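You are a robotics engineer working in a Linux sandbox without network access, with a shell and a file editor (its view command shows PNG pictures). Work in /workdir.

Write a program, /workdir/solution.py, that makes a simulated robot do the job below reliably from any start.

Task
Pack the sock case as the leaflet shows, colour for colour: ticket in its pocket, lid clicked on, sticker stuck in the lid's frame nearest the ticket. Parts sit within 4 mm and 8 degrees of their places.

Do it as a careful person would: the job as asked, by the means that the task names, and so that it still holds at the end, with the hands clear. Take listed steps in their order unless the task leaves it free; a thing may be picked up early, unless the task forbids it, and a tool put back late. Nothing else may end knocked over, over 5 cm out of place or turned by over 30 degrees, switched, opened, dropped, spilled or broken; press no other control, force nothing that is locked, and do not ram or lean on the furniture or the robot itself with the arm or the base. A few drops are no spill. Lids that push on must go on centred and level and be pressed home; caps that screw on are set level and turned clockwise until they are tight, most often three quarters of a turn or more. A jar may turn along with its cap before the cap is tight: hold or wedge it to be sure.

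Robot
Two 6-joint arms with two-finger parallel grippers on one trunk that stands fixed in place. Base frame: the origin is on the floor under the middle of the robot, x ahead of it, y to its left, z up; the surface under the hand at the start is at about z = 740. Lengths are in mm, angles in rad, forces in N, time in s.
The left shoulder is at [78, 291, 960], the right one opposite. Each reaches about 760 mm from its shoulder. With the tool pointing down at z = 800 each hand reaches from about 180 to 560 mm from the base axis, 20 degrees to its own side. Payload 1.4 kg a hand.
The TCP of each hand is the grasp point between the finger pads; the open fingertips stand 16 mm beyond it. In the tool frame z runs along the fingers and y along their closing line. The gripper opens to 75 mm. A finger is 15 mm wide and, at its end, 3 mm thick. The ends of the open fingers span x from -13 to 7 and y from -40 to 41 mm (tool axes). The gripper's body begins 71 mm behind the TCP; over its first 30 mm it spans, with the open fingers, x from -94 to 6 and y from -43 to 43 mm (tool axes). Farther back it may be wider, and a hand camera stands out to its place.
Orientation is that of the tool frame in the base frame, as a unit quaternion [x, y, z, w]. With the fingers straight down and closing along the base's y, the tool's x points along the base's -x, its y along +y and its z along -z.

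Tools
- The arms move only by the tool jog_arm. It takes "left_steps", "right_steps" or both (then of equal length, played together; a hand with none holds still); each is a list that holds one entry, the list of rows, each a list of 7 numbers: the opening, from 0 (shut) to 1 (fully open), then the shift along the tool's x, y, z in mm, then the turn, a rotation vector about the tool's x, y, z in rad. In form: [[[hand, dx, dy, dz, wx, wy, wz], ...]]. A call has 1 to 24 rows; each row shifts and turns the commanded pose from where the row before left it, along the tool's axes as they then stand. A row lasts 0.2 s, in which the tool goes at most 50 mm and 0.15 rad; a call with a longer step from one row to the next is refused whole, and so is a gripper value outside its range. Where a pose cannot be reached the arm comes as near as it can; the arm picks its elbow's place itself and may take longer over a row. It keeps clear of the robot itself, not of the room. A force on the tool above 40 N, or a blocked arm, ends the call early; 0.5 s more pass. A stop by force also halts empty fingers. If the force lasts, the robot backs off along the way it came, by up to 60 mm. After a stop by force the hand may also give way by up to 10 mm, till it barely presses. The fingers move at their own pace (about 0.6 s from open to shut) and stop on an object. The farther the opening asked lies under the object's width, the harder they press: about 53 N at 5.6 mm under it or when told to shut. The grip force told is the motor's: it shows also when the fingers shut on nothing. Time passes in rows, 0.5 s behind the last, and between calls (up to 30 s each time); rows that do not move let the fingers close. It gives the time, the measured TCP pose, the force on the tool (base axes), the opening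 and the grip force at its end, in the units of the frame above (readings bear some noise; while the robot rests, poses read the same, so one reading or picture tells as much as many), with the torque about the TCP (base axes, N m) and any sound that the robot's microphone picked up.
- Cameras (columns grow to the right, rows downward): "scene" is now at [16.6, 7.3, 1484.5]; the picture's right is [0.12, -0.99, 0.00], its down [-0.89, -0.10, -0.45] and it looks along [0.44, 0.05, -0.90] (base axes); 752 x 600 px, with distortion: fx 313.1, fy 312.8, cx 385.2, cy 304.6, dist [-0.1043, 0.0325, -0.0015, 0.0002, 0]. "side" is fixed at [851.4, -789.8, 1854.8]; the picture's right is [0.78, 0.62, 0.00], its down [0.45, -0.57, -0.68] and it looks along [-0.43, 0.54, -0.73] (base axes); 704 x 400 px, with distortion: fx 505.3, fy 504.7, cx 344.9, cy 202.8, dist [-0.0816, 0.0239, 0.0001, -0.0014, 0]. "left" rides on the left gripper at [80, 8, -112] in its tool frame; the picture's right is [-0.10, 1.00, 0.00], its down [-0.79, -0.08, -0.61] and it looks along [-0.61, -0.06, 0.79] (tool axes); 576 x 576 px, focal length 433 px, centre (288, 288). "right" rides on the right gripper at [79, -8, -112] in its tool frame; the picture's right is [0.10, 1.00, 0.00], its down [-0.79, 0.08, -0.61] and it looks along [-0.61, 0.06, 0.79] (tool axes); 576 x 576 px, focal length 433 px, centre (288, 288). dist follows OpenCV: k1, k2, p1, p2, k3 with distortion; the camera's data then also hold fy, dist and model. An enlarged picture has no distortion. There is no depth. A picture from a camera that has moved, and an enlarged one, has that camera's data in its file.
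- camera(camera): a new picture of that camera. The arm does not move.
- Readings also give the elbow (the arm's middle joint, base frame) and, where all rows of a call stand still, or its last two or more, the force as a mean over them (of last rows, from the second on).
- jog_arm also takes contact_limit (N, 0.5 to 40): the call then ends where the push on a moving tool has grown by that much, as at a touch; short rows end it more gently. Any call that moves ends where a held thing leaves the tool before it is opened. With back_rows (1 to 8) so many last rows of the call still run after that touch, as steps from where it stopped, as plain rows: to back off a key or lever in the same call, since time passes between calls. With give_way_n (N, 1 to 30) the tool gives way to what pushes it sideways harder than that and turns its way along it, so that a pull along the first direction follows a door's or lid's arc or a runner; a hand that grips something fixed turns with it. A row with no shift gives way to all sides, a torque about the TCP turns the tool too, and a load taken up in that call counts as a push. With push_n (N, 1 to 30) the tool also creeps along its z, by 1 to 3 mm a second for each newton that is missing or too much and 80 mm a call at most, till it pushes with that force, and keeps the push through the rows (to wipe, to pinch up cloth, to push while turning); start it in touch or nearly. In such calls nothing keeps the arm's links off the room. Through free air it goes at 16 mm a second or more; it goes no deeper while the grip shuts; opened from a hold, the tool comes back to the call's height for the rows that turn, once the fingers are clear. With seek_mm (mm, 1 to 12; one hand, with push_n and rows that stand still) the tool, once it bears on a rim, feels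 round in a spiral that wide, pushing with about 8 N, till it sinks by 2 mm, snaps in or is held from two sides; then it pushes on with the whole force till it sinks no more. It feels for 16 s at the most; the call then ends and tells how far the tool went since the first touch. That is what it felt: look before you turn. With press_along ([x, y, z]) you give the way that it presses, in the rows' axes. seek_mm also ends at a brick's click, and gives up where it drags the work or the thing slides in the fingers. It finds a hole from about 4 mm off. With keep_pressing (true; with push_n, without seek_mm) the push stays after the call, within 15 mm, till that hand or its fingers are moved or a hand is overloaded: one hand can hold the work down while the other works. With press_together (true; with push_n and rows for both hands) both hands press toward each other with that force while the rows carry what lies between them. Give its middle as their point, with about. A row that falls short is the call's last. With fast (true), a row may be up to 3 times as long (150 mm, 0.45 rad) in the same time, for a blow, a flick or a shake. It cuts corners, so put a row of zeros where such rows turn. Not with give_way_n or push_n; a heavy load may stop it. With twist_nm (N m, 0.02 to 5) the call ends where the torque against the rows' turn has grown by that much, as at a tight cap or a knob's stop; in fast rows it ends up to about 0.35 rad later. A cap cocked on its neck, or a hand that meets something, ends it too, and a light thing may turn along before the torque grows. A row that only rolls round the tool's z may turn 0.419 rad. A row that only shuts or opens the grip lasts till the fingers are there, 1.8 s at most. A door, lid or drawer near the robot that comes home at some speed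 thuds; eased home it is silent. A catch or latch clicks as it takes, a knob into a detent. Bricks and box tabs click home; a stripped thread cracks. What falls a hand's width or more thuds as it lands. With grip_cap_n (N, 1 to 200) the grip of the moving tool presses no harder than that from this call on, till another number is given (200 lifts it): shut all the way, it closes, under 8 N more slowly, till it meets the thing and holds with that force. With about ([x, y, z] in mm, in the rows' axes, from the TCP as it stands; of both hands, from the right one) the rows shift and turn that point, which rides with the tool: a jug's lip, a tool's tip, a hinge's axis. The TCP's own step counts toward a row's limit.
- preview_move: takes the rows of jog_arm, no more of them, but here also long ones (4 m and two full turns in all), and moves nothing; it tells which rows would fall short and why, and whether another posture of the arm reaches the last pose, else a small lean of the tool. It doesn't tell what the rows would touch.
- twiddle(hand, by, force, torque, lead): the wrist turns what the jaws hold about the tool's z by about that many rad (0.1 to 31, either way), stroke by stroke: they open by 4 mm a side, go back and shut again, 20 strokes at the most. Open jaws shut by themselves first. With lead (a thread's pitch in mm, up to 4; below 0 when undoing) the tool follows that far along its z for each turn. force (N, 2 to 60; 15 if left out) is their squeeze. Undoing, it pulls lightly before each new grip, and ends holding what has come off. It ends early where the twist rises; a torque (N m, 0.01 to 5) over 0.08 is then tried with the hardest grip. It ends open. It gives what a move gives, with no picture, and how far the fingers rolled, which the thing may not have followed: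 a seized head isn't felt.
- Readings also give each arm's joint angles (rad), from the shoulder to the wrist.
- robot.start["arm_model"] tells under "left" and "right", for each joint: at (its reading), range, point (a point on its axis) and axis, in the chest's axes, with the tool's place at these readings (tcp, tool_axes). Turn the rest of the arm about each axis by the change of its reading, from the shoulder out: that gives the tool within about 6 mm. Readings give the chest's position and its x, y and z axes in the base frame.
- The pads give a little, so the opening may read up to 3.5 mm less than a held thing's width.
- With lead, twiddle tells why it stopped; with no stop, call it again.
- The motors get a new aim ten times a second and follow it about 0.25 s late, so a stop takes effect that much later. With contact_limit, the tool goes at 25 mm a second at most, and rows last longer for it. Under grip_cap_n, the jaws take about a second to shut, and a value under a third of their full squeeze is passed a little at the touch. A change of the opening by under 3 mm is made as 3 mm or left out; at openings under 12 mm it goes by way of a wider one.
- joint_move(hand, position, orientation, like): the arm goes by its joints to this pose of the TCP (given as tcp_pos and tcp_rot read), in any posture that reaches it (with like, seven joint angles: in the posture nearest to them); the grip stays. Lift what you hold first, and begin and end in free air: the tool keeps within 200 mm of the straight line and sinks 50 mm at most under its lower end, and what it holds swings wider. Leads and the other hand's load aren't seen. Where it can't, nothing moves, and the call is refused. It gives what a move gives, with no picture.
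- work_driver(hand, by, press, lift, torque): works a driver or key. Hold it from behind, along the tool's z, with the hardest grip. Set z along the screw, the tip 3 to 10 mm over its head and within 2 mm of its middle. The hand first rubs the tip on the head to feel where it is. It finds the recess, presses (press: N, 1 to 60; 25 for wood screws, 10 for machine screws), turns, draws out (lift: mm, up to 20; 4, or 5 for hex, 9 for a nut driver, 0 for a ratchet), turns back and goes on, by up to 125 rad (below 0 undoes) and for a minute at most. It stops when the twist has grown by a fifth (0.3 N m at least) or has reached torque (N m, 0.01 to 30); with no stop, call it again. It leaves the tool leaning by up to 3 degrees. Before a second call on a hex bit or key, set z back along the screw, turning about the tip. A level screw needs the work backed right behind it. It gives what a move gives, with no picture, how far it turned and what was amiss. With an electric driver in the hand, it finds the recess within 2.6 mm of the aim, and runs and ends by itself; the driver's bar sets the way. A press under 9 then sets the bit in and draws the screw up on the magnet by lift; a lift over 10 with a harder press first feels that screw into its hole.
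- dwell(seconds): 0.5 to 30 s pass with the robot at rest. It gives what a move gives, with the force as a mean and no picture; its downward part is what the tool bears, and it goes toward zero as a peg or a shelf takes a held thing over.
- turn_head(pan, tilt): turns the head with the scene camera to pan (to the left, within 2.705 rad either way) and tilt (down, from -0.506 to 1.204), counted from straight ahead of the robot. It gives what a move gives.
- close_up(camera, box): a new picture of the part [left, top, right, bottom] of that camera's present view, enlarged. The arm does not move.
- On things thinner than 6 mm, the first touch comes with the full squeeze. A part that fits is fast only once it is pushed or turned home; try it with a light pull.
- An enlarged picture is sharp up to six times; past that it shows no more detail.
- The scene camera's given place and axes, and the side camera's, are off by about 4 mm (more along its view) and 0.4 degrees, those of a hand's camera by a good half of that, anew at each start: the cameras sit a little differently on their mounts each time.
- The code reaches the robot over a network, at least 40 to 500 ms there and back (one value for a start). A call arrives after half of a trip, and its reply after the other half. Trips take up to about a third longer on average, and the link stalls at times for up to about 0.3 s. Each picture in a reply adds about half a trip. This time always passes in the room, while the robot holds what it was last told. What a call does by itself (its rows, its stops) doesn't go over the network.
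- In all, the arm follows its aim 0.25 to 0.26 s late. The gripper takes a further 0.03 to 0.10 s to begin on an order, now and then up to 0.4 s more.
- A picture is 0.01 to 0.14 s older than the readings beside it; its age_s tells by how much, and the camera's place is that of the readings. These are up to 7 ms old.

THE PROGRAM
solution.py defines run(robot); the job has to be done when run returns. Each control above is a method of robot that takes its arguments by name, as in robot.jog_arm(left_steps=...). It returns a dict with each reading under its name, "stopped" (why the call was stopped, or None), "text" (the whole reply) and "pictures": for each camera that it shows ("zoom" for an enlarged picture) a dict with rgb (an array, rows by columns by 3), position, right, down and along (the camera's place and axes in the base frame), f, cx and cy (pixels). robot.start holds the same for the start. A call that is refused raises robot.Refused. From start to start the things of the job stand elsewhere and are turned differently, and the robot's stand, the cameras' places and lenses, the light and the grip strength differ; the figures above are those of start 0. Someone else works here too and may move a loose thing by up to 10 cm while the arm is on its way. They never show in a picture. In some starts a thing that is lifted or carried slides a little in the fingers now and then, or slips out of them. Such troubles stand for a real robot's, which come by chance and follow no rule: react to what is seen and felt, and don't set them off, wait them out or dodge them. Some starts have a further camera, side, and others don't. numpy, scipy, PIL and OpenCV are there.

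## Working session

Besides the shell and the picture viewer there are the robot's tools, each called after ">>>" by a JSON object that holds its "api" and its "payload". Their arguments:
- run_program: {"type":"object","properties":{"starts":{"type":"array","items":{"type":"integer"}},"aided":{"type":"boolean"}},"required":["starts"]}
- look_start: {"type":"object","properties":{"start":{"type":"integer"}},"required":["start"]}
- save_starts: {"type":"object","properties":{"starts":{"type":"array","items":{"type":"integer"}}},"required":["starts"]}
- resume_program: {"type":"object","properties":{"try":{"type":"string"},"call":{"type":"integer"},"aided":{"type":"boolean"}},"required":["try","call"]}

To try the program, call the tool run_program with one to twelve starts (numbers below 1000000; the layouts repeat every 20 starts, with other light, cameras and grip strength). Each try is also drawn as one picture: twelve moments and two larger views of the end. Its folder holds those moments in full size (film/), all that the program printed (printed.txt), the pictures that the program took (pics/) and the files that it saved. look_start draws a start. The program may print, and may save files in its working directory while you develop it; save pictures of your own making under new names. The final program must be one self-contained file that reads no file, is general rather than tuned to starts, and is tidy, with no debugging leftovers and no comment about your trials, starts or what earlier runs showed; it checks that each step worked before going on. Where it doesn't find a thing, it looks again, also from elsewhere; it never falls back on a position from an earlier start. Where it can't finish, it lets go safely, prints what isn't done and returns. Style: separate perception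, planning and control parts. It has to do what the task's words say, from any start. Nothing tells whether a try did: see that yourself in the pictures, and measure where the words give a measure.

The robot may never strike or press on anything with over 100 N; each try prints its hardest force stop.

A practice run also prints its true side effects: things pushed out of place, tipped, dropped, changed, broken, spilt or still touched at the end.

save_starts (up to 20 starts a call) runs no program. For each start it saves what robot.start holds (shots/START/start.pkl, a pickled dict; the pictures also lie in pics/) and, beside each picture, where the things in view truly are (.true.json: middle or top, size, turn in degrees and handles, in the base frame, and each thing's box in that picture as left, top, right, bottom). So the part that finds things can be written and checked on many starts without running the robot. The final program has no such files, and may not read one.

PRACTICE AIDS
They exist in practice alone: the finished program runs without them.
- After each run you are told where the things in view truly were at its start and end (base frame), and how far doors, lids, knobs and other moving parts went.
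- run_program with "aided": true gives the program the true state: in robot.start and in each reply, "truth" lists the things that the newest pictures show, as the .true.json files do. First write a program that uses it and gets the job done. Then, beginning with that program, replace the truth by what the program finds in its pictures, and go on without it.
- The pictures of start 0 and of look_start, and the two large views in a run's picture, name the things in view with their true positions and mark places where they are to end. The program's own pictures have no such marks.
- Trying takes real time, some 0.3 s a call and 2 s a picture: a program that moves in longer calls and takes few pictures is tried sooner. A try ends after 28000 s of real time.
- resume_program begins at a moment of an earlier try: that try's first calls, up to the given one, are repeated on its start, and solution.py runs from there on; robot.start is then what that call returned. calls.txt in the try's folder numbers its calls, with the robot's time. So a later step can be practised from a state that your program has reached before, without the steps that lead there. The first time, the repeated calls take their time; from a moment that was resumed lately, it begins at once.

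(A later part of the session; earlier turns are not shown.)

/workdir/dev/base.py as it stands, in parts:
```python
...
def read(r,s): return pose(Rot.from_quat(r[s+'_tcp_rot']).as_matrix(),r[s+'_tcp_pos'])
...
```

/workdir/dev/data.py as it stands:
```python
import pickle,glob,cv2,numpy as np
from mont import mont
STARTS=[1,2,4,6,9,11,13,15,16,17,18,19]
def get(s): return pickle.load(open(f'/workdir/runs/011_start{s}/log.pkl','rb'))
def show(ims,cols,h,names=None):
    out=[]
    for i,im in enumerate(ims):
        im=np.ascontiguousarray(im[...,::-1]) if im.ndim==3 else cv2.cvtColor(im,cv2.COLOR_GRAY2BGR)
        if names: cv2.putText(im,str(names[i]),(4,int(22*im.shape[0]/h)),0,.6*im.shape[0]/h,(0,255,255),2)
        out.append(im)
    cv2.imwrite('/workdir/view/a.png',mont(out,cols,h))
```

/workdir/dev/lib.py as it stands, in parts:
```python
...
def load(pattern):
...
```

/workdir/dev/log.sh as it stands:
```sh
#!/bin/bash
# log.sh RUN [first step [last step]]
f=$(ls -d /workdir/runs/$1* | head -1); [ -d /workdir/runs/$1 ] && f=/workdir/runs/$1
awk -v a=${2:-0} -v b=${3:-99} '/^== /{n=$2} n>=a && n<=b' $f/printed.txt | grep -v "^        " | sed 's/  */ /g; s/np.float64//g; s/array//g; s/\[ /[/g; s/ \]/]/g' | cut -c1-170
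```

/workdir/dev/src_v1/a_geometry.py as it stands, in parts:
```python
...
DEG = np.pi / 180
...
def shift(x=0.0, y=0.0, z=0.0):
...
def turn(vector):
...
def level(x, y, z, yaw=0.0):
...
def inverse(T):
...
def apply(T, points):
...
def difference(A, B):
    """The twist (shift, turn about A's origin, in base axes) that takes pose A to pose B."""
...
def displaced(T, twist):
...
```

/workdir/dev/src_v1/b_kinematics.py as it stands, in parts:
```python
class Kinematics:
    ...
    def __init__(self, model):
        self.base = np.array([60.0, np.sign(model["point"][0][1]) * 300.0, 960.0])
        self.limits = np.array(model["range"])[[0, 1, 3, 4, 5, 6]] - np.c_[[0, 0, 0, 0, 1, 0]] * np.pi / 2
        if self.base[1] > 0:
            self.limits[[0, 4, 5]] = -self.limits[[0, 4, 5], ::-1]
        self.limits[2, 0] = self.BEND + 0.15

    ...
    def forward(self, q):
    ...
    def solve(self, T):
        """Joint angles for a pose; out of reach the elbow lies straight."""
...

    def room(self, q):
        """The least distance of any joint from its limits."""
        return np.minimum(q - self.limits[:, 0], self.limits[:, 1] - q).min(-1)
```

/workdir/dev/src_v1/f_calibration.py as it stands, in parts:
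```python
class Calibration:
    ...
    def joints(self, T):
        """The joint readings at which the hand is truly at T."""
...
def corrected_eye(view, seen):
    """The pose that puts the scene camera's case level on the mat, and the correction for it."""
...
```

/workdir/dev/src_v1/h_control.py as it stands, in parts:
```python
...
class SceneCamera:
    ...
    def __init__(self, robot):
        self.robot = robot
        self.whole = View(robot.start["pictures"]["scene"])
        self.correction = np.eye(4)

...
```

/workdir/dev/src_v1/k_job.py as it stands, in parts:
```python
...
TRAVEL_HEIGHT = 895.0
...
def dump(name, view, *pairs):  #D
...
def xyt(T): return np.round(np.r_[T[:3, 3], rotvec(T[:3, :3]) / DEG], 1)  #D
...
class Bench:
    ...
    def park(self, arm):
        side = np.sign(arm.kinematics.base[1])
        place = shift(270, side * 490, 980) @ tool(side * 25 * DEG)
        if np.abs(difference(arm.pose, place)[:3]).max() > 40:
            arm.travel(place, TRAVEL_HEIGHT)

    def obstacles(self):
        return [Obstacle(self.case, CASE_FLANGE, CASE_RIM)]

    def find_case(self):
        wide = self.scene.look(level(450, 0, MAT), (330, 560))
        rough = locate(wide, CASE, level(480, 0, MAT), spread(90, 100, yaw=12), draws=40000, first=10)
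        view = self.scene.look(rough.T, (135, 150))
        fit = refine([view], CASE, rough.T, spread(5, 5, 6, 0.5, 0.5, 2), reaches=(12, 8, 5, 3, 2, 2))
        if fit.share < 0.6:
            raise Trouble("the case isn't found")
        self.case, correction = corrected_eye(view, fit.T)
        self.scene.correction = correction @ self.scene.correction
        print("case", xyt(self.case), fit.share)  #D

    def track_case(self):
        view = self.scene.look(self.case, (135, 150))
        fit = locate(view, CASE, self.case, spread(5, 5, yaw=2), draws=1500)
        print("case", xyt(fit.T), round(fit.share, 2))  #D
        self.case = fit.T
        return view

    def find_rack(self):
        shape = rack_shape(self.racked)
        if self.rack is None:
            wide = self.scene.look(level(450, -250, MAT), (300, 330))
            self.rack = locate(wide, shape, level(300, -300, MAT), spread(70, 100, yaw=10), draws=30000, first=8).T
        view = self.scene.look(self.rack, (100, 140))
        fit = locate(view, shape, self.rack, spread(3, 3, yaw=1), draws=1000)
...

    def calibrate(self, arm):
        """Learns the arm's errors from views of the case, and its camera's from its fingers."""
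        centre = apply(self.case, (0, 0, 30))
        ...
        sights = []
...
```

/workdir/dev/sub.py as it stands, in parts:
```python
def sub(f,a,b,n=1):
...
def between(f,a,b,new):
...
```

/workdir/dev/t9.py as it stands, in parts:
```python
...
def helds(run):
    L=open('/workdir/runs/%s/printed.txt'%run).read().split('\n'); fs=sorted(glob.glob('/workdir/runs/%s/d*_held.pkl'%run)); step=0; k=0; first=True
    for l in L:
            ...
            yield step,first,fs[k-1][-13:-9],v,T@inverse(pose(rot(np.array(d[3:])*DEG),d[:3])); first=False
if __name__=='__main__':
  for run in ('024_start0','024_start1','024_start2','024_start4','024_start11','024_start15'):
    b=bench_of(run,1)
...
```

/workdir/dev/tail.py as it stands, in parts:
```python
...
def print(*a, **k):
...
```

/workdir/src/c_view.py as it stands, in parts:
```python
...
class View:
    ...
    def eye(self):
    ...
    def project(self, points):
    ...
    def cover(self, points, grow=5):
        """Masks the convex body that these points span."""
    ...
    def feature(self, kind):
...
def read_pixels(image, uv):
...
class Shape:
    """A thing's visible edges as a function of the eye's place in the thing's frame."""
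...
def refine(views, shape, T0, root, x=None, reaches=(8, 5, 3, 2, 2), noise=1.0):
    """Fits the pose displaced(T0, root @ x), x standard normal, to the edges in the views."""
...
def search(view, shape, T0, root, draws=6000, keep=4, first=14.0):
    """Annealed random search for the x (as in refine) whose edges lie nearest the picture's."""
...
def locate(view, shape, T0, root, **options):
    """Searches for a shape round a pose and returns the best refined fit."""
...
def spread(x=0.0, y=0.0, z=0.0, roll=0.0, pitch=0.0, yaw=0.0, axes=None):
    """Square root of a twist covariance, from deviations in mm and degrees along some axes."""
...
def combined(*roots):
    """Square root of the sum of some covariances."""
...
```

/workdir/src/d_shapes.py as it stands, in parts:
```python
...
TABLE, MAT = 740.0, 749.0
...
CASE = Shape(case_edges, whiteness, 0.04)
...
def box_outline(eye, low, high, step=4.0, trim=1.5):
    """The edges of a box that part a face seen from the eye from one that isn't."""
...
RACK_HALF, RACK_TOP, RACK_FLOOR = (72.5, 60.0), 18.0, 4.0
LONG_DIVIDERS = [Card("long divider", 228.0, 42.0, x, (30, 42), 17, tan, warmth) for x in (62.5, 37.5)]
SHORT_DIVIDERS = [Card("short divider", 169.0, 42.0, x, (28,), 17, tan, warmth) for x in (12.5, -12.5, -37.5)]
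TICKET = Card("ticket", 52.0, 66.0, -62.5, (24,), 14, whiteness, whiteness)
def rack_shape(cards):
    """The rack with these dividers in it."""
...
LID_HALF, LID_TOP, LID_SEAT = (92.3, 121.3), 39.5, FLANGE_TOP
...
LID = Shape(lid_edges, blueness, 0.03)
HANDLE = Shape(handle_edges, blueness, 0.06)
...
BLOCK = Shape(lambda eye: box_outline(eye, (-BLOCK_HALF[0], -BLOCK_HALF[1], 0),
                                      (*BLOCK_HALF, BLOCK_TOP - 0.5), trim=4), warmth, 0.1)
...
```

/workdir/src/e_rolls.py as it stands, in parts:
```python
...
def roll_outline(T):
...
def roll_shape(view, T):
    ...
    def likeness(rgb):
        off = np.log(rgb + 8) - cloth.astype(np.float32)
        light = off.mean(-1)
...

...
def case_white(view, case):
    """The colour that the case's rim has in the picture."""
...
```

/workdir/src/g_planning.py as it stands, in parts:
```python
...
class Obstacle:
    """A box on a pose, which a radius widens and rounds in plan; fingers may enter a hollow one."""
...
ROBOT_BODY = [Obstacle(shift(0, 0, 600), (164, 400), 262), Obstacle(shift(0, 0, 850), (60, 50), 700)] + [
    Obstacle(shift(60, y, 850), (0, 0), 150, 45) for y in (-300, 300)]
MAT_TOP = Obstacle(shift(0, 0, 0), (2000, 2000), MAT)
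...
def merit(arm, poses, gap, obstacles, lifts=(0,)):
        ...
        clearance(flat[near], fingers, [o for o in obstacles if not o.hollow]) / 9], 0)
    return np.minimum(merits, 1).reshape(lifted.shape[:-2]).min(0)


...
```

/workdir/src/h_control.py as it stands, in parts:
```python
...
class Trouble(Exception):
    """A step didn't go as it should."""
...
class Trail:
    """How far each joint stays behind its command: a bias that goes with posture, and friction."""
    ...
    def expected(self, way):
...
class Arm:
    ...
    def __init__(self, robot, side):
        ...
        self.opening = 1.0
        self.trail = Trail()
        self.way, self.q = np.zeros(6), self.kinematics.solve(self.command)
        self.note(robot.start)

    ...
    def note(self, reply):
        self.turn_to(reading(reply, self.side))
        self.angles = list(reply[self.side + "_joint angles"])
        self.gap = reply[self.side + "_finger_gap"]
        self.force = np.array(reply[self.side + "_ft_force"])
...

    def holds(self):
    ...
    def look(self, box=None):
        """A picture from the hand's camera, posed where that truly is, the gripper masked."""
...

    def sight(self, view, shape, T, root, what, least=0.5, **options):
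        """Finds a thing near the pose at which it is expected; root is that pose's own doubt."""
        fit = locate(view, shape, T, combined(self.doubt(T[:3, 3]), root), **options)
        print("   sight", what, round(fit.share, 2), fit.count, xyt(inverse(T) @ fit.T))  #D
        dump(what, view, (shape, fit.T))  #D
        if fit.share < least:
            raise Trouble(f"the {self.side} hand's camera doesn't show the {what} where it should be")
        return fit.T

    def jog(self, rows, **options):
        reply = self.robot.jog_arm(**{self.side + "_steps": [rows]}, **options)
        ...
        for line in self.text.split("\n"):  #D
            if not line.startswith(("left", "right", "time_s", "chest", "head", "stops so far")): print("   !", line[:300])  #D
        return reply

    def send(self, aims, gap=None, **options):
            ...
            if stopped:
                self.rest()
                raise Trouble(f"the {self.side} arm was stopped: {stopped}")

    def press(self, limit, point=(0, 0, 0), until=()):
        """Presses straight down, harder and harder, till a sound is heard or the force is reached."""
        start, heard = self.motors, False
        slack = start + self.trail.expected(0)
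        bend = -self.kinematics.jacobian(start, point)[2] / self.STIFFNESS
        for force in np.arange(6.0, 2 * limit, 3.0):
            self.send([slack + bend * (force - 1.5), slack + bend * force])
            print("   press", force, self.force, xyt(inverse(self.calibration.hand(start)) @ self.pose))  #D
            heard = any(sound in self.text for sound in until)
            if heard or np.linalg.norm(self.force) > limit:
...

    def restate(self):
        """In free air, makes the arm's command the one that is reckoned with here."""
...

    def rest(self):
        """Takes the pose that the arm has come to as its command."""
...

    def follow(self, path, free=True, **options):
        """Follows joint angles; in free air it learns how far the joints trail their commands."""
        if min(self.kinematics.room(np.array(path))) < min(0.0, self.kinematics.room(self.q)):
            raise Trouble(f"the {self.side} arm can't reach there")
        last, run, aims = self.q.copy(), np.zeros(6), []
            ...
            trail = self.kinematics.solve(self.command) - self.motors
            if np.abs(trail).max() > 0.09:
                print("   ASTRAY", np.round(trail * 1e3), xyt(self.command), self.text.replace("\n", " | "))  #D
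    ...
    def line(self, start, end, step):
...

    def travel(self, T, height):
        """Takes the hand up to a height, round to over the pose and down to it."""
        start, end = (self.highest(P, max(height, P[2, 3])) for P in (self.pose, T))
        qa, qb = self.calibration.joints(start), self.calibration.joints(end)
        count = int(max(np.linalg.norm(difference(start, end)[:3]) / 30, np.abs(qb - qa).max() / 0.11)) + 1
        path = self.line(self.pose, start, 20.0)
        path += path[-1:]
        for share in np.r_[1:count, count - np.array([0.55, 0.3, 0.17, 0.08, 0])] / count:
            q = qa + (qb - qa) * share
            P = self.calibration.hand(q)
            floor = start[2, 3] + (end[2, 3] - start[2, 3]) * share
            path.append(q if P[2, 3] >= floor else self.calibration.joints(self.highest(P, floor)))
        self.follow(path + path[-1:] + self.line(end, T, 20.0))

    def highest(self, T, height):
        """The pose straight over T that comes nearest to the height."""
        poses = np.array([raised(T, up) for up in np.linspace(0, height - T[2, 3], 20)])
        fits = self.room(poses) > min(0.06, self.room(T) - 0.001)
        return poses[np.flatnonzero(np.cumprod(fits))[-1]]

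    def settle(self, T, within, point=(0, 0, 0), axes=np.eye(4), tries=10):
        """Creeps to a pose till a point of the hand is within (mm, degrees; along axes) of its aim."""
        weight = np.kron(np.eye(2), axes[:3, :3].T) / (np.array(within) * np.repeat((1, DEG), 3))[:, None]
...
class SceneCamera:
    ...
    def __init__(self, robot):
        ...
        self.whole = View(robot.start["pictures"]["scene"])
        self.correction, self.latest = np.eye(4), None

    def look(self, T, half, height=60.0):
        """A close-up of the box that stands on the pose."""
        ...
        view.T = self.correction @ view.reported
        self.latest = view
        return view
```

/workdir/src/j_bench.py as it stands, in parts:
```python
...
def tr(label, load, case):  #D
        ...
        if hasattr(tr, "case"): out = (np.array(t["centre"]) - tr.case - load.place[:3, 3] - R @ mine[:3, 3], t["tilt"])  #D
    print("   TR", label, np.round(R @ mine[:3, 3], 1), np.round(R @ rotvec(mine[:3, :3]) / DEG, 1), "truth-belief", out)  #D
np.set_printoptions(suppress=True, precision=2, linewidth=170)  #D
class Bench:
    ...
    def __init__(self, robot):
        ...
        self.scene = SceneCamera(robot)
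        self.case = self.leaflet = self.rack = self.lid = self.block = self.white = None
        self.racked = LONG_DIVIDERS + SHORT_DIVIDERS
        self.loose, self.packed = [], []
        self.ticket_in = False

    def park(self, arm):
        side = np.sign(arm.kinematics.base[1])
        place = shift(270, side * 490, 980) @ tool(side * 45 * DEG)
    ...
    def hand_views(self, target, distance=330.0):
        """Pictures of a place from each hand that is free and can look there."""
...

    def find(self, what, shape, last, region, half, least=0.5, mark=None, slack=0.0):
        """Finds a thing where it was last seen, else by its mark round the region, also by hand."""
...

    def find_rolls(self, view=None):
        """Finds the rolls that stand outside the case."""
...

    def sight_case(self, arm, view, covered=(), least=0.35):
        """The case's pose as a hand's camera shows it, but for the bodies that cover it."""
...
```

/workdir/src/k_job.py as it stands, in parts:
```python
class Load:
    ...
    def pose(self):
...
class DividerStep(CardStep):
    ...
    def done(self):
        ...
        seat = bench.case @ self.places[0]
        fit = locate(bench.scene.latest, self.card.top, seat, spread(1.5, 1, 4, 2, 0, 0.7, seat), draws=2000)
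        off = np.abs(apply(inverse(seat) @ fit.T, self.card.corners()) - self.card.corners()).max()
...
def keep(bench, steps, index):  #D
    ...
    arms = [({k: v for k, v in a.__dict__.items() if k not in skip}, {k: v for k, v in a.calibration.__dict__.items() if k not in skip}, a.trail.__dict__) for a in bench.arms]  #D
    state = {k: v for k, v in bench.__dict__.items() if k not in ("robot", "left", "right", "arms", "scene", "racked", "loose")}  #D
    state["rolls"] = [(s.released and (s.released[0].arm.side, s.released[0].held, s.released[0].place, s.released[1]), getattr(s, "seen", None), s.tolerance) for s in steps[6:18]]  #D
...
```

```bash
cd /workdir; for s in 0 4; do dev/log.sh 024_start$s 6 17 | grep -E "TR (hover|settled|open)|yaw|^ cell|held" | sed 's/np.float32//g; s/truth-belief//; s/[()]//g' | python3 -c "
import sys,re
out=''
for l in sys.stdin:
    n=re.findall(r'-?\d+\.?\d*',l)
    if 'held' in l: out+='\nheld %s'%n[2:5]
    elif 'yaw' in l: out+=' yaw '+n[0]
    elif 'cell' in l: out+=' => %s'%n[1:3]
    else: out+=' %s %s'%(l.split()[1][0],n[:3] if 'settled' in l else '')+(' T%s'%n[6:9] if len(n)>8 and abs(float(n[6]))+abs(float(n[7]))<15 else '')
print(out.replace(\"'\",'').replace(',',''))"; done
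```

```text
held [-1. -0.3 0.7] yaw 150 h  T[0.1 1.48 -0.05] s [-0.3 0.4 2.] T[-0.06 1.17 -1.] o  T[-0.03 1.15 -2.14] => [-0.1 -0.1]
held [-2.2 0.9 1.2] yaw 119 h  T[0.47 2.06 1.08] s [0. -0. 2.1] T[1.59 1.61 0.86] o  T[1.96 0.39 -3.2] => [1.9 -0.8]
held [-0.1 0.2 2.3] yaw 119 h  T[0.51 1.69 -0.3] s [1.1 -1.4 4.5] T[1.46 2.04 -0.51] o  T[3.44 1.21 -3.47] => [3.2 -0.6] s [0.5 0.7 3.7] T[-0.89 1.92 -0.66] o  T[-0.23 1.75 -3.77] => [0.1 1.1]
held [0.6 -1. 2.1] yaw 120 h  T[-0.71 3.77 2.04] s [0. 0.6 2.6] T[-0.44 3.84 0.4] o  T[-0.65 3.93 -2.36] => [-0.1 3.2] s [0.5 0.7 2.5] T[0.14 1.7 0.52] o  T[0.57 1.94 -1.87] => [0.6 0.9]
held [-0.4 -0.6 0.4] yaw 151 h  T[0.22 1.48 -0.23] s [0.6 -0.5 4.3] T[0.04 0.94 -0.29] o  T[2.67 0.86 -2.41] => [1.6 -0.5]
held [1.6 0. 0.2] yaw 135 h  T[0.11 1.01 -0.32] s [-1.7 2.1 3.1] T[1.26 1.34 -0.09] o  T[1.26 1.34 -3.09] => [-0.1 1.9]
held [0.6 0.4 0.5] yaw 135 h  T[0.16 1.09 0.23] s [-0.4 0. 2.6] T[1.05 1.39 0.36] o  T[1.99 1. -0.77] => [1.3 0.2]
held [0.1 -0.2 1.5] yaw 120 h  T[2.17 4.2 1.58] s [-0.2 0.4 3.6] T[1.82 3.83 1.41] o  T[1.91 3.65 -3.1] => [1.9 2.2] s [0.4 -0.3 3.7] T[0.17 1.53 0.29] o  T[0.49 2.14 -4.49] => [1. -0.4]
held [0.6 -0.5 2.2] yaw 150 h  T[0.29 0.78 0.1] s [0.5 0.5 3.1] T[1.11 1.67 -0.09] o  T[0.88 1.82 -3.25] => [3.1 1.1] s [-0.1 -0.8 1.5] T[-0.25 2.15 -0.54] o  T[0.33 0.75 -1.71] => [1.1 -0.9]
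held [0.8 -0. 2.6] yaw 45 h  T[-0.94 -0.5 -1.54] s [0.2 0.1 2.8] T[-0.62 0.34 -1.78] o  T[-1.18 -0.62 -2.35] => [1.2 -1.3]
held [0.3 -0. 3.3] yaw 135 h  s [1.8 -2.3 5.5] o  => [3.2 -1.3] s [1.6 -1.3 0.3] o  => [2.9 -2.4]
held [-0. -1.2 2.1] yaw 136 h 
held [0.2 0.3 3.2] yaw 134 h 

held [-2.3 0.6 0.5] yaw 166 h  T[1.37 0.89 -1.06] s [-0.6 -0.8 4.5] T[1.43 1.19 0.55] o  T[-0.04 0.31 -4.05] => [1.9 -1.8] s [0.5 0.3 2.3] T[0.27 3.28 -1.27] o  T[-0.7 3.65 -2.68] => [1.4 1.6]
held [3.1 1. 1.3] yaw 120 h  T[1.53 1.1 0.22] s [0.3 -0. 4.] T[2.53 0.64 1.05] o  T[2.51 -0.4 -3.48] => [3.1 -1.5] s [-0.6 -0.3 3.1] T[0.36 0.93 -0.08] o  T[0.13 0.82 -3.53] => [-0.4 -0.9]
held [-0.7 -0.7 0.] yaw 120 h  T[2.11 1.07 -0.84] s [0.2 0.5 2.] T[2.62 0.14 -1.] o  T[3.51 1.14 -2.19] => [3. 0.] s [0.2 -0.7 4.1] T[1.63 1.33 0.92] o  T[0.83 1.71 -3.82] => [0.8 -0.5]
held [-0.8 -0.1 -1.2] yaw 119 h  T[-0.08 3.48 0.96] s [-0.9 0.3 0.8] T[0.7 4.26 -0.84] o  T[0.48 4.09 -2.98] => [0. 3.3] s [-0.3 0.2 3.2] T[-0.93 1.42 -2.15] o  T[-1.16 1.75 -3.83] => [-1. 0.4]
held [0.4 0. -0.6] yaw 151 h  T[1.05 -0.29 -0.78] s [-0.3 0.1 3.] T[2.12 1.54 -1.02] o  T[1.67 1.3 -1.59] => [1.7 -0.]
held [-1.5 -0.8 -0.5] yaw 45 h  T[0.33 0.39 -0.16] s [0.5 0.3 4.1] T[0.26 1.28 -1.14] o  T[-1.36 2.25 -3.87] => [1. -0.1]
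held [0.6 0.2 0.9] yaw 135 h  T[0.93 1.12 -0.91] s [0.4 -0. 3.1] T[1.38 0.62 -1.13] o  T[3.02 1.19 -1.37] => [3. -0.3] s [-3.9 2. 1.] T[-0.32 1.62 0.99] o  T[-0.04 0.65 -0.53] => [-3.9 2.4] s [-0.7 0.1 4.2] T[-1.53 1.52 0.83] o  T[-1.59 1.75 -3.93] => [-1.2 0.4]
held [-0.2 1.5 0.4] yaw 150 h  T[-0.1 -0.05 0.63] s [-0.3 -0.1 2.2] T[2.09 0.74 0.82] o  T[1.05 -0.23 -2.06] => [1.2 -1.4]
held [0.3 -0.9 1.1] yaw 150 h  T[0.13 1.02 0.37] s [-0.6 0.7 3.5] T[1.38 1.9 -0.52] o  T[0.48 1.9 -3.32] => [1.3 0.8]
held [0. 0.4 1.2] yaw 45 h  T[-0.33 -0.56 -0.91] s [0.8 -0.5 4.5] T[-0. 0.11 -1.5] o  T[0.6 -0.57 -4.49] => [2.7 -1.9] s [0.4 0. 4.4] T[-2.59 1.57 0.63] o  T[-1.36 0.39 -3.84] => [0.2 -0.6]
held [-0.1 0.4 0.1] yaw 45 h  s [-0.5 0.4 4.] o  => [0.4 -1.1]
held [0.1 -0.4 1.1] yaw 135 h  s [0.1 0. 2.8] o  => [1.6 -1.1]
```

```bash
cd /workdir; cat > dev/shares.py <<'E'
import sys,glob,re,collections,numpy as np
D=collections.defaultdict(list)
for f in sorted(sum([glob.glob('/workdir/runs/%s*/printed.txt'%a) for a in sys.argv[1:]],[])):
    step=0
    for l in open(f):
        if l.startswith('== '): step=int(l.split()[1])
        g='prep' if step==0 else 'long' if step<3 else 'short' if step<6 else 'roll' if step<19 else ['ticket','lid','sticker'][step-19]
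        m=re.match(r'\s+(sight [a-z ]+?|racked|held|seated|tip) (\d\.\d+)',l)
        if m: D[re.sub(r'\w+ roll','roll',m[1]),g].append(float(m[2]))
        m=re.match(r'\s+(find [a-z\' ]+?) \[.*\] (\d\.\d+)',l)
        if m: D[m[1],g].append(float(m[2]))
for k,v in sorted(D.items()): print(*k,len(v),np.sort(v)[:4],np.round(np.percentile(v,[25,50]),2))
E
python3 dev/shares.py 024
```

```text
find case lid 1 [0.84] [0.84 0.84]
find case long 34 [0.92 0.92 0.92 0.92] [0.94 0.96]
find case prep 8 [0.92 0.92 0.92 0.94] [0.92 0.94]
find case roll 83 [0.85 0.85 0.85 0.85] [0.87 0.88]
find case short 24 [0.98 0.98 0.98 0.99] [0.99 1.  ]
find case ticket 6 [0.84 0.87 0.87 0.87] [0.87 0.87]
find lid lid 2 [0.39 1.  ] [0.54 0.7 ]
find lid prep 9 [0.97 0.98 1.   1.  ] [1. 1.]
find rack long 9 [0.61 0.8  0.81 0.84] [0.81 0.86]
find rack prep 9 [0.59 0.61 0.79 0.79] [0.79 0.79]
find rack short 9 [0.6  0.66 0.67 0.69] [0.67 0.73]
find rack ticket 1 [0.78] [0.78 0.78]
find sticker's block prep 7 [0.52 0.71 0.82 0.83] [0.76 0.83]
held long 28 [0.59 0.6  0.62 0.64] [0.76 0.8 ]
held roll 28 [0.2  0.47 0.51 0.54] [0.6  0.71]
held short 15 [0.23 0.28 0.31 0.35] [0.36 0.52]
held ticket 5 [0.39 0.54 0.85 0.9 ] [0.54 0.85]
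racked long 9 [0.62 0.65 0.68 0.68] [0.68 0.71]
racked short 9 [0.53 0.59 0.63 0.8 ] [0.63 0.82]
racked ticket 1 [0.85] [0.85 0.85]
seated long 6 [0.76 0.77 0.78 0.79] [0.77 0.78]
seated short 9 [0.5  0.76 0.79 0.81] [0.79 0.85]
sight case long 28 [0.75 0.75 0.75 0.76] [0.77 0.84]
sight case prep 1 [1.] [1. 1.]
sight case roll 28 [0.66 0.81 0.81 0.82] [0.86 0.9 ]
sight case short 15 [0.79 0.83 0.84 0.85] [0.86 0.9 ]
sight case ticket 5 [0.81 0.81 0.82 0.83] [0.81 0.82]
sight lid lid 1 [0.94] [0.94 0.94]
sight lid prep 2 [0.72 0.76] [0.73 0.74]
sight rack long 9 [0.42 0.48 0.49 0.5 ] [0.49 0.5 ]
sight rack prep 3 [0.49 0.56 0.65] [0.52 0.56]
sight rack short 9 [0.52 0.59 0.61 0.72] [0.61 0.73]
sight rack ticket 1 [0.92] [0.92 0.92]
sight roll roll 30 [0.26 0.39 0.42 0.43] [0.51 0.64]
```

```bash
cd /workdir/dev; cat > t10.py <<'E'
from lib import *
def dumps(run,kind):
    L=open('/workdir/runs/%s/printed.txt'%run).read().split('\n'); fs=sorted(glob.glob('/workdir/runs/%s/d*_%s.pkl'%(run,kind))); step=0; k=0
    for l in L:
        if l.startswith('== '): step=int(l.split()[1])
        if l.strip().startswith(kind+' '):
            yield (step,)+load(fs[k].split('runs/')[1][:-4]); k+=1
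if __name__=='__main__':
  for run in ('024_start0','024_start1','024_start2','024_start4','024_start11','024_start15'):
    for step,v,T in dumps(run,'racked'):
        card=([None]+LONG_DIVIDERS+SHORT_DIVIDERS)[step] if step<6 else TICKET
        def edges(eye):
            o=box_outline(eye,card.low,card.high,1.5,0.5)
            return o[(o[:,1]*np.sign(eye[1])>card.length/2-0.1)&((o[:,2]>RACK_TOP)|(card.length>130))]
        sh=Shape(edges,card.racked.feature,0.04); end=np.sign(apply(inverse(T),v.eye)[1])
        print(run[9:],step,[(round(f.share,2)) for d in (0,10,20,40,-10,-20,-40) for f in [refine([v],sh,T@shift(y=end*d),spread(0.3,1,0.5,axes=T),reaches=(3,2,2))]], round(abs(apply(inverse(T),v.eye)[1])-card.length/2))
E
python3 t10.py
```

```text
0 1 [0.79, 0.17, 0.0, 0.0, 0.52, 0.48, 0.48] 61
0 2 [1.0, 0.3, 0.0, 0.0, 1.0, 0.93, 0.89] 54
0 3 [0.87, 0.17, 0.0, 0.0, 0.97, 0.27, 0.23] 60
0 4 [0.87, 0.07, 0.0, 0.0, 0.9, 0.3, 0.27] 59
0 5 [0.93, 0.03, 0.0, 0.0, 0.8, 0.27, 0.3] 60
1 1 [0.4, 0.0, 0.25, 0.0, 0.47, 0.33, 0.13] 107
2 1 [0.9, 0.1, 0.0, 0.0, 0.03, 0.0, 0.0] 59
4 1 [0.7, 0.07, 0.0, 0.0, 0.03, 0.03, 0.1] 67
4 2 [0.67, 0.0, 0.0, 0.0, 0.07, 0.07, 0.1] 56
4 3 [0.77, 0.0, 0.0, 0.0, 0.03, 0.1, 0.1] 80
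4 4 [0.73, 0.0, 0.0, 0.0, 0.03, 0.07, 0.1] 59
4 5 [0.67, 0.0, 0.0, 0.0, 0.07, 0.1, 0.07] 58
4 19 [1.0, 0.0, 0.06, 0.0, 0.09, 0.31, 0.12] 60
11 1 [0.63, 0.0, 0.0, 0.0, 0.03, 0.03, 0.07] 59
11 2 [0.6, 0.0, 0.0, 0.0, 0.07, 0.07, 0.1] 60
11 3 [0.5, 0.28, 0.0, 0.0, 0.5, 0.43, 0.51] 72
11 4 [0.7, 0.0, 0.0, 0.0, 0.47, 0.1, 0.1] 75
11 5 [0.6, 0.0, 0.0, 0.0, 0.0, 0.13, 0.2] 65
15 1 [0.93, 0.1, 0.0, 0.0, 0.37, 0.07, 0.1] 59
```

```bash
cd /workdir/dev; cat > t11.py <<'E'
from t10 import *
for run in ('024_start0','024_start1','024_start2','024_start4','024_start11','024_start15'):
    for step,v,T in dumps(run,'racked'):
        card=([None]+LONG_DIVIDERS+SHORT_DIVIDERS)[step] if step<6 else TICKET
        end=np.sign(apply(inverse(T),v.eye)[1]); c=np.array([0,end*card.length/2,0 if step<6 else RACK_TOP-RACK_FLOOR])
        out=[]
        for d in (0,10,20,40,-10,-20,-40):
            S=T@shift(y=end*d); u0=v.project(apply(S,c)); t=u0-v.project(apply(S,c+Z*5)); t/=np.linalg.norm(t)
            prof=read_pixels(v.feature(card.racked.feature),(u0+np.arange(-14,15)[:,None]*t)[None])[0]
            k=np.array([prof[i-5:i-1].mean()-prof[i+2:i+6].mean() for i in range(8,21)])
            out.append('%.2f(%d)'%(k.max(),k.argmax()-6))
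        print(run[9:],step,*out)
E
python3 t11.py
```

```text
0 1 0.21(-6) -0.02(6) -0.02(6) 0.01(5) 0.13(-6) 0.36(6) 0.07(6)
0 2 0.24(-1) -0.02(0) 0.02(-4) 0.01(1) 0.36(0) 0.05(5) 0.08(-6)
0 3 0.01(6) 0.07(4) 0.03(-4) 0.01(4) 0.25(4) 0.40(-1) 0.16(6)
0 4 0.02(6) 0.08(6) 0.03(-6) 0.01(-1) 0.10(5) 0.33(-2) 0.16(0)
0 5 -0.03(6) 0.07(5) 0.06(-1) 0.01(-6) 0.14(5) 0.32(4) 0.13(3)
1 1 0.10(6) 0.03(5) -0.01(1) -0.00(2) 0.13(6) 0.08(-6) 0.05(-6)
2 1 -0.08(5) -0.01(3) 0.01(-5) 0.01(6) 0.08(6) 0.18(5) 0.17(-5)
4 1 0.08(-6) 0.00(3) 0.04(-2) 0.02(0) 0.19(6) 0.27(6) 0.19(6)
4 2 0.18(-6) 0.00(4) 0.00(0) 0.02(-2) 0.24(6) 0.24(6) 0.17(6)
4 3 0.08(-6) 0.00(3) 0.02(-6) 0.00(6) 0.18(6) 0.29(6) 0.21(6)
4 4 0.13(-6) -0.01(-2) -0.01(6) 0.01(6) 0.22(6) 0.10(6) 0.22(-1)
4 5 0.08(-6) -0.00(3) 0.00(-1) 0.01(6) 0.07(6) 0.04(6) 0.17(6)
4 19 1.05(-1) 0.54(-6) 0.66(-6) 2.10(1) 0.58(6) 0.63(6) 0.29(6)
11 1 0.05(-6) 0.01(5) 0.01(-1) 0.01(-2) 0.27(6) 0.28(6) 0.21(6)
11 2 0.14(-6) 0.01(4) 0.00(-2) 0.00(-6) 0.27(6) 0.22(6) 0.23(6)
11 3 -0.11(-6) -0.01(1) 0.00(6) 0.00(-6) 0.06(6) 0.08(-5) 0.01(-6)
11 4 0.06(-6) -0.01(-5) 0.01(0) 0.00(1) 0.13(6) 0.19(-5) 0.19(-4)
11 5 0.02(-6) -0.01(2) -0.00(-3) 0.01(-6) 0.11(6) 0.14(-6) 0.15(6)
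15 1 -0.07(6) -0.00(-1) 0.01(1) 0.01(-6) 0.08(6) 0.06(6) 0.07(6)
```

```bash
cd /workdir; python3 dev/mont.py 024_start2 2 576 'd015*png' 'd016*png' && cp view/a.png view/b.png; python3 dev/mont.py 024_start11 2 576 'd055*png' 'd056*png'; python3 -c "
import cv2,numpy as np
a=np.vstack([cv2.imread('/workdir/view/b.png')[:420],cv2.imread('/workdir/view/a.png')[:420]]); cv2.imwrite('/workdir/view/a.png',(255*(a/255.)**.7).astype(np.uint8))"
```

```text
(no output)
```

View /workdir/view/a.png

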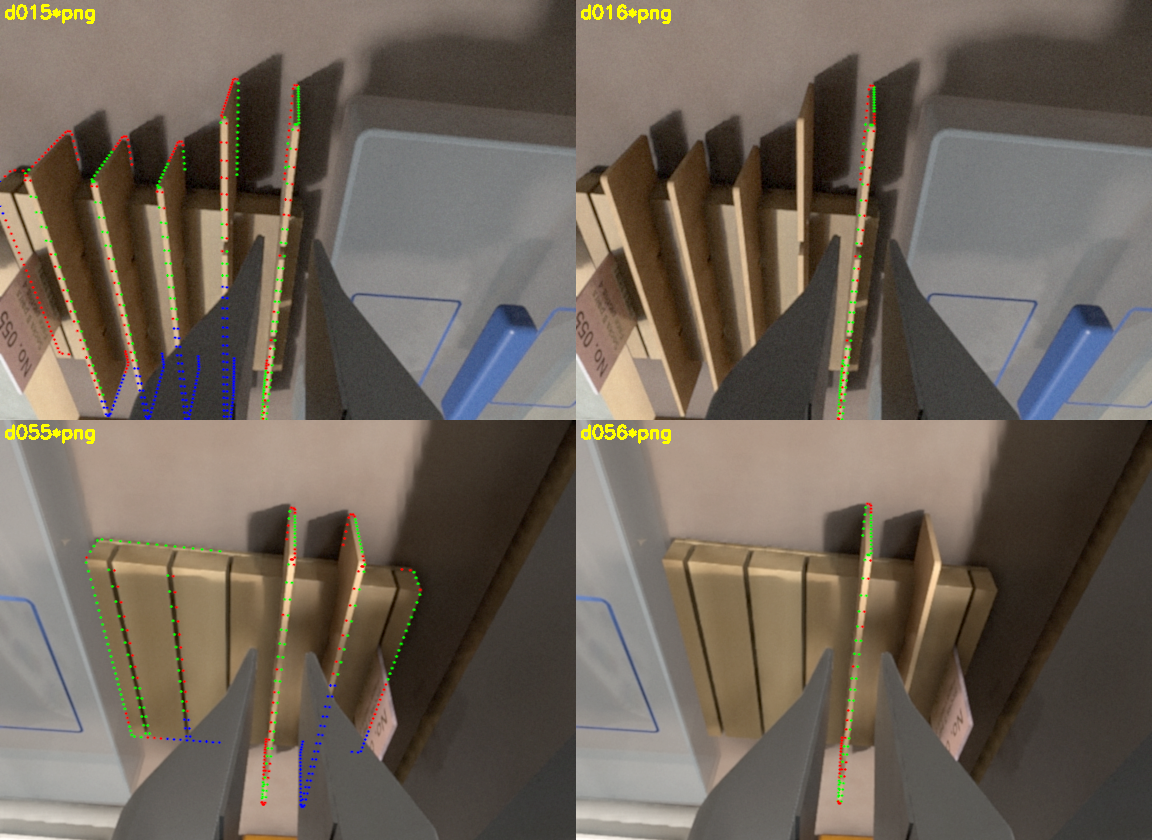

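```bash
cd /workdir/dev; cat sub.py; python3 - <<'E'
from sub import *
sub('b_','self.limits[2, 0] = self.BEND + 0.15','self.limits[2, 0] = self.BEND + 0.27')
sub('b_','''    def room(self, q):
''','''    def readings(self, q):
        """Joint angles as the robot gives them."""
        q = q * ((-1, 1, 1, 1, -1, -1) if self.base[1] > 0 else 1)
        return [*q[:2].tolist(), 0.0, *(q[2:] + (0, 0, np.pi / 2, 0)).tolist()]

    def room(self, q):
''')
sub('g_','Obstacle(shift(60, y, 850), (0, 0), 150, 45)','Obstacle(shift(60, y, 850), (0, 0), 160, 64)')
sub('g_','''    return np.minimum(merits, 1).reshape(''','''    for failed in arm.failures:
        alike = (flat[:, :3, :3] * failed[:3, :3]).sum((1, 2)) > 1 + 2 * np.cos(20 * DEG)
        merits -= 0.6 * (alike & (np.linalg.norm((flat - failed)[:, :2, 3], axis=1) < 30))
    return np.minimum(merits, 1).reshape(''')
sub('g_','''        merits -= 0.6 *''','''        merits = np.minimum(merits, 1) - 0.6 *''')
sub('h_','''        self.trail = Trail()
''','''        self.trail, self.failures = Trail(), []
''')
sub('h_','''        self.angles = list(reply[self.side + "_joint angles"])
''','''        self.elbow = reply[self.side + "_joint angles"][3]
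''')
sub('h_','''            if not line.startswith(("left", "right", "time_s", "chest", "head", "stops so far")): print''','''            if not line.startswith(("left_", "right_", "left joints", "right joints", "time_s", "chest", "head", "stops so far")): print''')
sub('h_','''                raise Trouble(f"the {self.side} arm was stopped: {stopped}")
''','''                raise Trouble(f"the {self.side} arm was stopped: {stopped}")
            if "out of reach" in self.text:
                self.fall_short(aims[-1], first + 24 < len(rows))

    def fall_short(self, aim, midway):
        """The robot has kept the hand from its command; a few millimetres don't matter."""
        self.command = self.kinematics.forward(self.motors + self.trail.expected(self.way))
        if midway or np.linalg.norm((self.kinematics.forward(aim) - self.command)[:3, 3]) > 9:
            self.failures.append(self.calibration.hand(aim))
            raise Trouble(f"the {self.side} arm can't reach there")
''')
between('h_','    def restate(self):','    def rest(self):','''    def restate(self, q):
        """In free air, commands these joint angles outright, whatever the command had come to."""
        self.command = self.kinematics.forward(q)
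        self.note(self.robot.joint_move(
            hand=self.side, position=self.command[:3, 3].tolist(), like=self.kinematics.readings(q),
            orientation=Rotation.from_matrix(self.command[:3, :3]).as_quat().tolist()))

    def inward(self, T):
        way = (self.kinematics.base - T[:3, 3]) * (1, 1, 0)
        return way / np.linalg.norm(way)

    def come_free(self):
        """Takes the hand a little up and toward the middle of its reach."""
        T = self.kinematics.forward(self.motors)
        self.rest()
        way = self.inward(T) * np.sign(np.pi / 2 - self.motors[2])
        self.restate(self.kinematics.solve(pose(p=25 * way + 20 * Z) @ T))

''')
sub('h_','''        if min(self.kinematics.room(np.array(path))) < min(0.0, self.kinematics.room(self.q)):
''','''        if min(self.kinematics.room(np.array(path))) < min(0.0, self.kinematics.room(self.q)) - 0.06:
            self.failures.append(self.calibration.hand(path[-1]))
''')
sub('h_','''            if np.abs(trail).max() > 0.09:''','''            if np.abs(trail).max() > 0.09 or self.elbow < self.kinematics.BEND:''')
sub('h_','''                self.rest()
                self.restate()
''','''                self.failures.append(self.calibration.hand(path[-1]))
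                self.come_free()
''')
between('h_','    def travel(self, T, height):','    def highest(self','''    def travel(self, T, height):
        """Takes the hand up to a height, round to over the pose and down to it."""
        (over_start, start), (over_end, end) = (self.aloft(P, max(height, P[2, 3])) for P in (self.pose, T))
        qa, qb = self.calibration.joints(start), self.calibration.joints(end)
        count = int(max(np.linalg.norm(difference(start, end)[:3]) / 30, np.abs(qb - qa).max() / 0.11)) + 1
        path = self.line(self.pose, over_start, 20.0) + self.line(over_start, start, 15.0)
        for share in np.r_[1:count, count - np.array([0.55, 0.3, 0.17, 0.08, 0])] / count:
            q = qa + (qb - qa) * share
            P = self.calibration.hand(q)
            floor = start[2, 3] + (end[2, 3] - start[2, 3]) * share
            path.append(q if P[2, 3] >= floor else self.calibration.joints(self.highest(P, floor)))
        self.follow(path + self.line(end, over_end, 12.0) + self.line(over_end, T, 20.0))

    def aloft(self, T, height):
        """The way from T to a height: straight up, and on toward the shoulder where the reach ends."""
        over = self.highest(T, height)
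        poses = np.array([pose(p=self.inward(T) * nearer + Z * (height - T[2, 3])) @ T
                          for nearer in range(0, 121, 8)])
        fits = np.flatnonzero(self.room(poses) > 0.06)
        return over, poses[fits[0]] if len(fits) else over

''')
sub('h_','''    def sight(self, view, shape, T, root, what, least=0.5, **options):
        """Finds a thing near the pose at which it is expected; root is that pose's own doubt."""
        fit = locate(view, shape, T, combined(self.doubt(T[:3, 3]), root), **options)
        print("   sight", what, round(fit.share, 2), fit.count, xyt(inverse(T) @ fit.T))  #D
        dump(what, view, (shape, fit.T))  #D
        if fit.share < least:
            raise Trouble(f"the {self.side} hand's camera doesn't show the {what} where it should be")
        return fit.T

''','')
sub('j_','''        self.ticket_in = False

''','''        self.ticket_in = False
        self.strictness = 1.0

''')
sub('j_','''            arm.travel(place, TRAVEL_HEIGHT)

    def stand_back(self):
        for arm in self.arms:
            self.park(arm)
''','''            arm.travel(place, TRAVEL_HEIGHT + 40 * arm.holds())
            arm.restate(arm.kinematics.solve(arm.command))

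    def stand_back(self):
        for arm in self.arms:
            try:
                self.park(arm)
            except Trouble:
                arm.come_free()
                self.park(arm)
''')
between('j_','    def find(self, what','    def find_case(self)','''    def find(self, what, shape, last, region, half, shares, mark=None, doubt=spread(4, 4, yaw=3)):
        """Finds a thing where it was last seen, else by its mark round the region, also by hand.

        shares are the parts of its edges that make a find sure, and that are enough at a pinch.
        """
        def inspect(view, T):
            fit = locate(view, shape, T, doubt, draws=2500, keep=6)
            print("  find", what, xyt(fit.T), round(fit.share, 2))  #D
            dump(what, view, (shape, fit.T))  #D
            return fit, view

        def finds():
            if last is not None:
                yield inspect(self.scene.look(last, np.add(half, 25)), last)
            wide, root = self.scene.look(region, np.add(half, (200, 260))), spread(75, 90, yaw=11)
            for view in itertools.chain([wide], self.hand_views(region[:3, 3])):
                for x in search(view, mark or shape, region, root, draws=40000, first=9, keep=3):
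                    T = displaced(region, root @ x)
                    yield inspect(self.scene.look(T, np.add(half, 25)), T)
                    if view is not wide:
                        yield inspect(view, T)
                if best[0].share >= shares[1]:
                    return

        best, region = None, region if last is None else last
        for find in finds():
            if best is None or find[0].share > best[0].share:
                best = find
            if best[0].share >= shares[0]:
                break
        if best[0].share < shares[1]:
            raise Trouble(f"the {what} isn't found")
        self.shown = best[1]
        return best[0].T

''')
between('j_','    def find_case(self)','    def find_rolls(self','''    def find_case(self):
        """Finds the case; the first time, it also tells the scene camera's error."""
        first = self.case is None
        doubt = spread(4, 4, 6, 0.5, 0.5, 3) if first else spread(4, 4, yaw=3)
        seen = self.find("case", CASE, self.case, level(480, 0, MAT), (112, 125), (0.72, 0.45), doubt=doubt)
        if first:
            seen, self.scene.correction = corrected_eye(self.shown, seen)
            self.shown.T = self.scene.correction @ self.shown.T
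            self.leaflet = seen @ shift(130, -200, TABLE - MAT) @ turn(Y * 25 * DEG) @ shift(100)
            self.white = case_white(self.shown, seen)
        self.case = seen

    def find_rack(self):
        self.rack = self.find("rack", rack_shape(self.racked), self.rack, self.case @ shift(-150, -280),
                              (80, 115), (0.66, 0.4), doubt=spread(14, 6, yaw=3))

    def find_lid(self):
        self.lid = self.find("lid", LID, self.lid, self.case @ shift(0, -280), LID_HALF, (0.85, 0.6), HANDLE)

    def find_block(self):
        self.block = self.find("sticker's block", BLOCK, self.block, self.case @ shift(-150), (45, 75),
                               (0.68, 0.35))

''')
between('j_','    def sight_case(self','    def calibrate(self','''    def sight(self, arm, view, shape, T, root, what, least, **options):
        """Finds a thing in a hand's picture, near where it is expected; root is that pose's doubt."""
        fit = locate(view, shape, T, combined(arm.doubt(T[:3, 3]), root), **options)
        print("   sight", what, round(fit.share, 2), fit.count, xyt(inverse(T) @ fit.T))  #D
        dump(what, view, (shape, fit.T))  #D
        if fit.share < least * self.strictness:
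            raise Trouble(f"the {arm.side} hand's camera doesn't show the {what} where it should be")
        return fit

    def sight_case(self, arm, view, covered=(), least=0.6, doubt=1.0):
        """The case's pose as a hand's camera shows it, but for the bodies that cover it."""
        for points in list(covered) + [roll_outline(self.case @ cell) for cell in self.packed] + [
                roll_outline(roll.T) for roll in self.loose]:
            view.cover(points)
        root = doubt * spread(1, 1, yaw=0.5)
        return self.sight(arm, view, CASE, self.case, root, "case", least, draws=2500).T

    def sight_rack(self, arm, view):
        """The rack's pose as a hand's camera shows it; its long edges would hide a shift along them."""
        shape = rack_shape(self.racked)
        fit = self.sight(arm, view, shape, self.rack, spread(2, 2, yaw=1), "rack", 0.35)
        other = locate(view, shape, fit.T, spread(1, 40, 1, yaw=2, axes=fit.T))
        if other.score > fit.score + 20 and np.linalg.norm((other.T - fit.T)[:3, 3]) > 10:
            raise Trouble("the rack has been moved")
        return fit.T

    def sight_lid(self, arm, least=0.55):
        return self.sight(arm, arm.look(), LID, self.lid, spread(2, 2, 1, yaw=0.5), "lid", least).T

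''')
sub('j_','''self.block = self.white = None''','''self.block = self.white = self.shown = None''')
sub('h_','''self.correction, self.latest = np.eye(4), None''','''self.correction = np.eye(4)''')
sub('h_','''        self.latest = view
''','')
sub('k_','bench.scene.latest','bench.shown',0)
sub('j_','''"scene", "racked", "loose")''','''"scene", "racked", "loose", "shown")''')  if False else None
sub('k_','''"scene", "racked", "loose")''','''"scene", "racked", "loose", "shown")''')
E
grep -n "arm.sight\|\.sight(" ../src/k_job.py
```

```text
def sub(f,a,b,n=1):
    f='/workdir/src/'+[x for x in __import__('os').listdir('/workdir/src') if x.startswith(f)][0]
    s=open(f).read(); assert s.count(a)>=1,(f,a); open(f,'w').write(s.replace(a,b) if n==0 else s.replace(a,b,n))
def between(f,a,b,new):
    f='/workdir/src/'+[x for x in __import__('os').listdir('/workdir/src') if x.startswith(f)][0]
    s=open(f).read(); i=s.index(a); j=len(s) if b is None else s.index(b,i); open(f,'w').write(s[:i]+new+s[j:])
65:    seen = arm.sight(arm.look(), shape, T, spread(2, 2, yaw=1), what, 0.35) @ inverse(T)
160:        source = arm.sight(view, rack_shape(bench.racked), bench.rack, spread(2, 2, yaw=1), "rack",
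299:        seen = arm.sight(view, roll_shape(view, roll.T), roll.T, spread(2, 2, 1, yaw=4), what, 0.3)
397:        lid = arm.sight(arm.look(), LID, bench.lid, spread(2, 2, 1, yaw=0.5), "lid")
472:        source = arm.sight(arm.look(), STICKER, source, spread(2, 2, 1, yaw=1), "sticker")
493:        frame = self.frame(arm.sight(arm.look(), LID, bench.lid, spread(1, 1, yaw=0.5), "lid"))
523:        seen = arm.sight(arm.look(), LID, bench.lid, spread(1, 1, yaw=0.5), "lid", 0.3) @ inverse(bench.lid)
```

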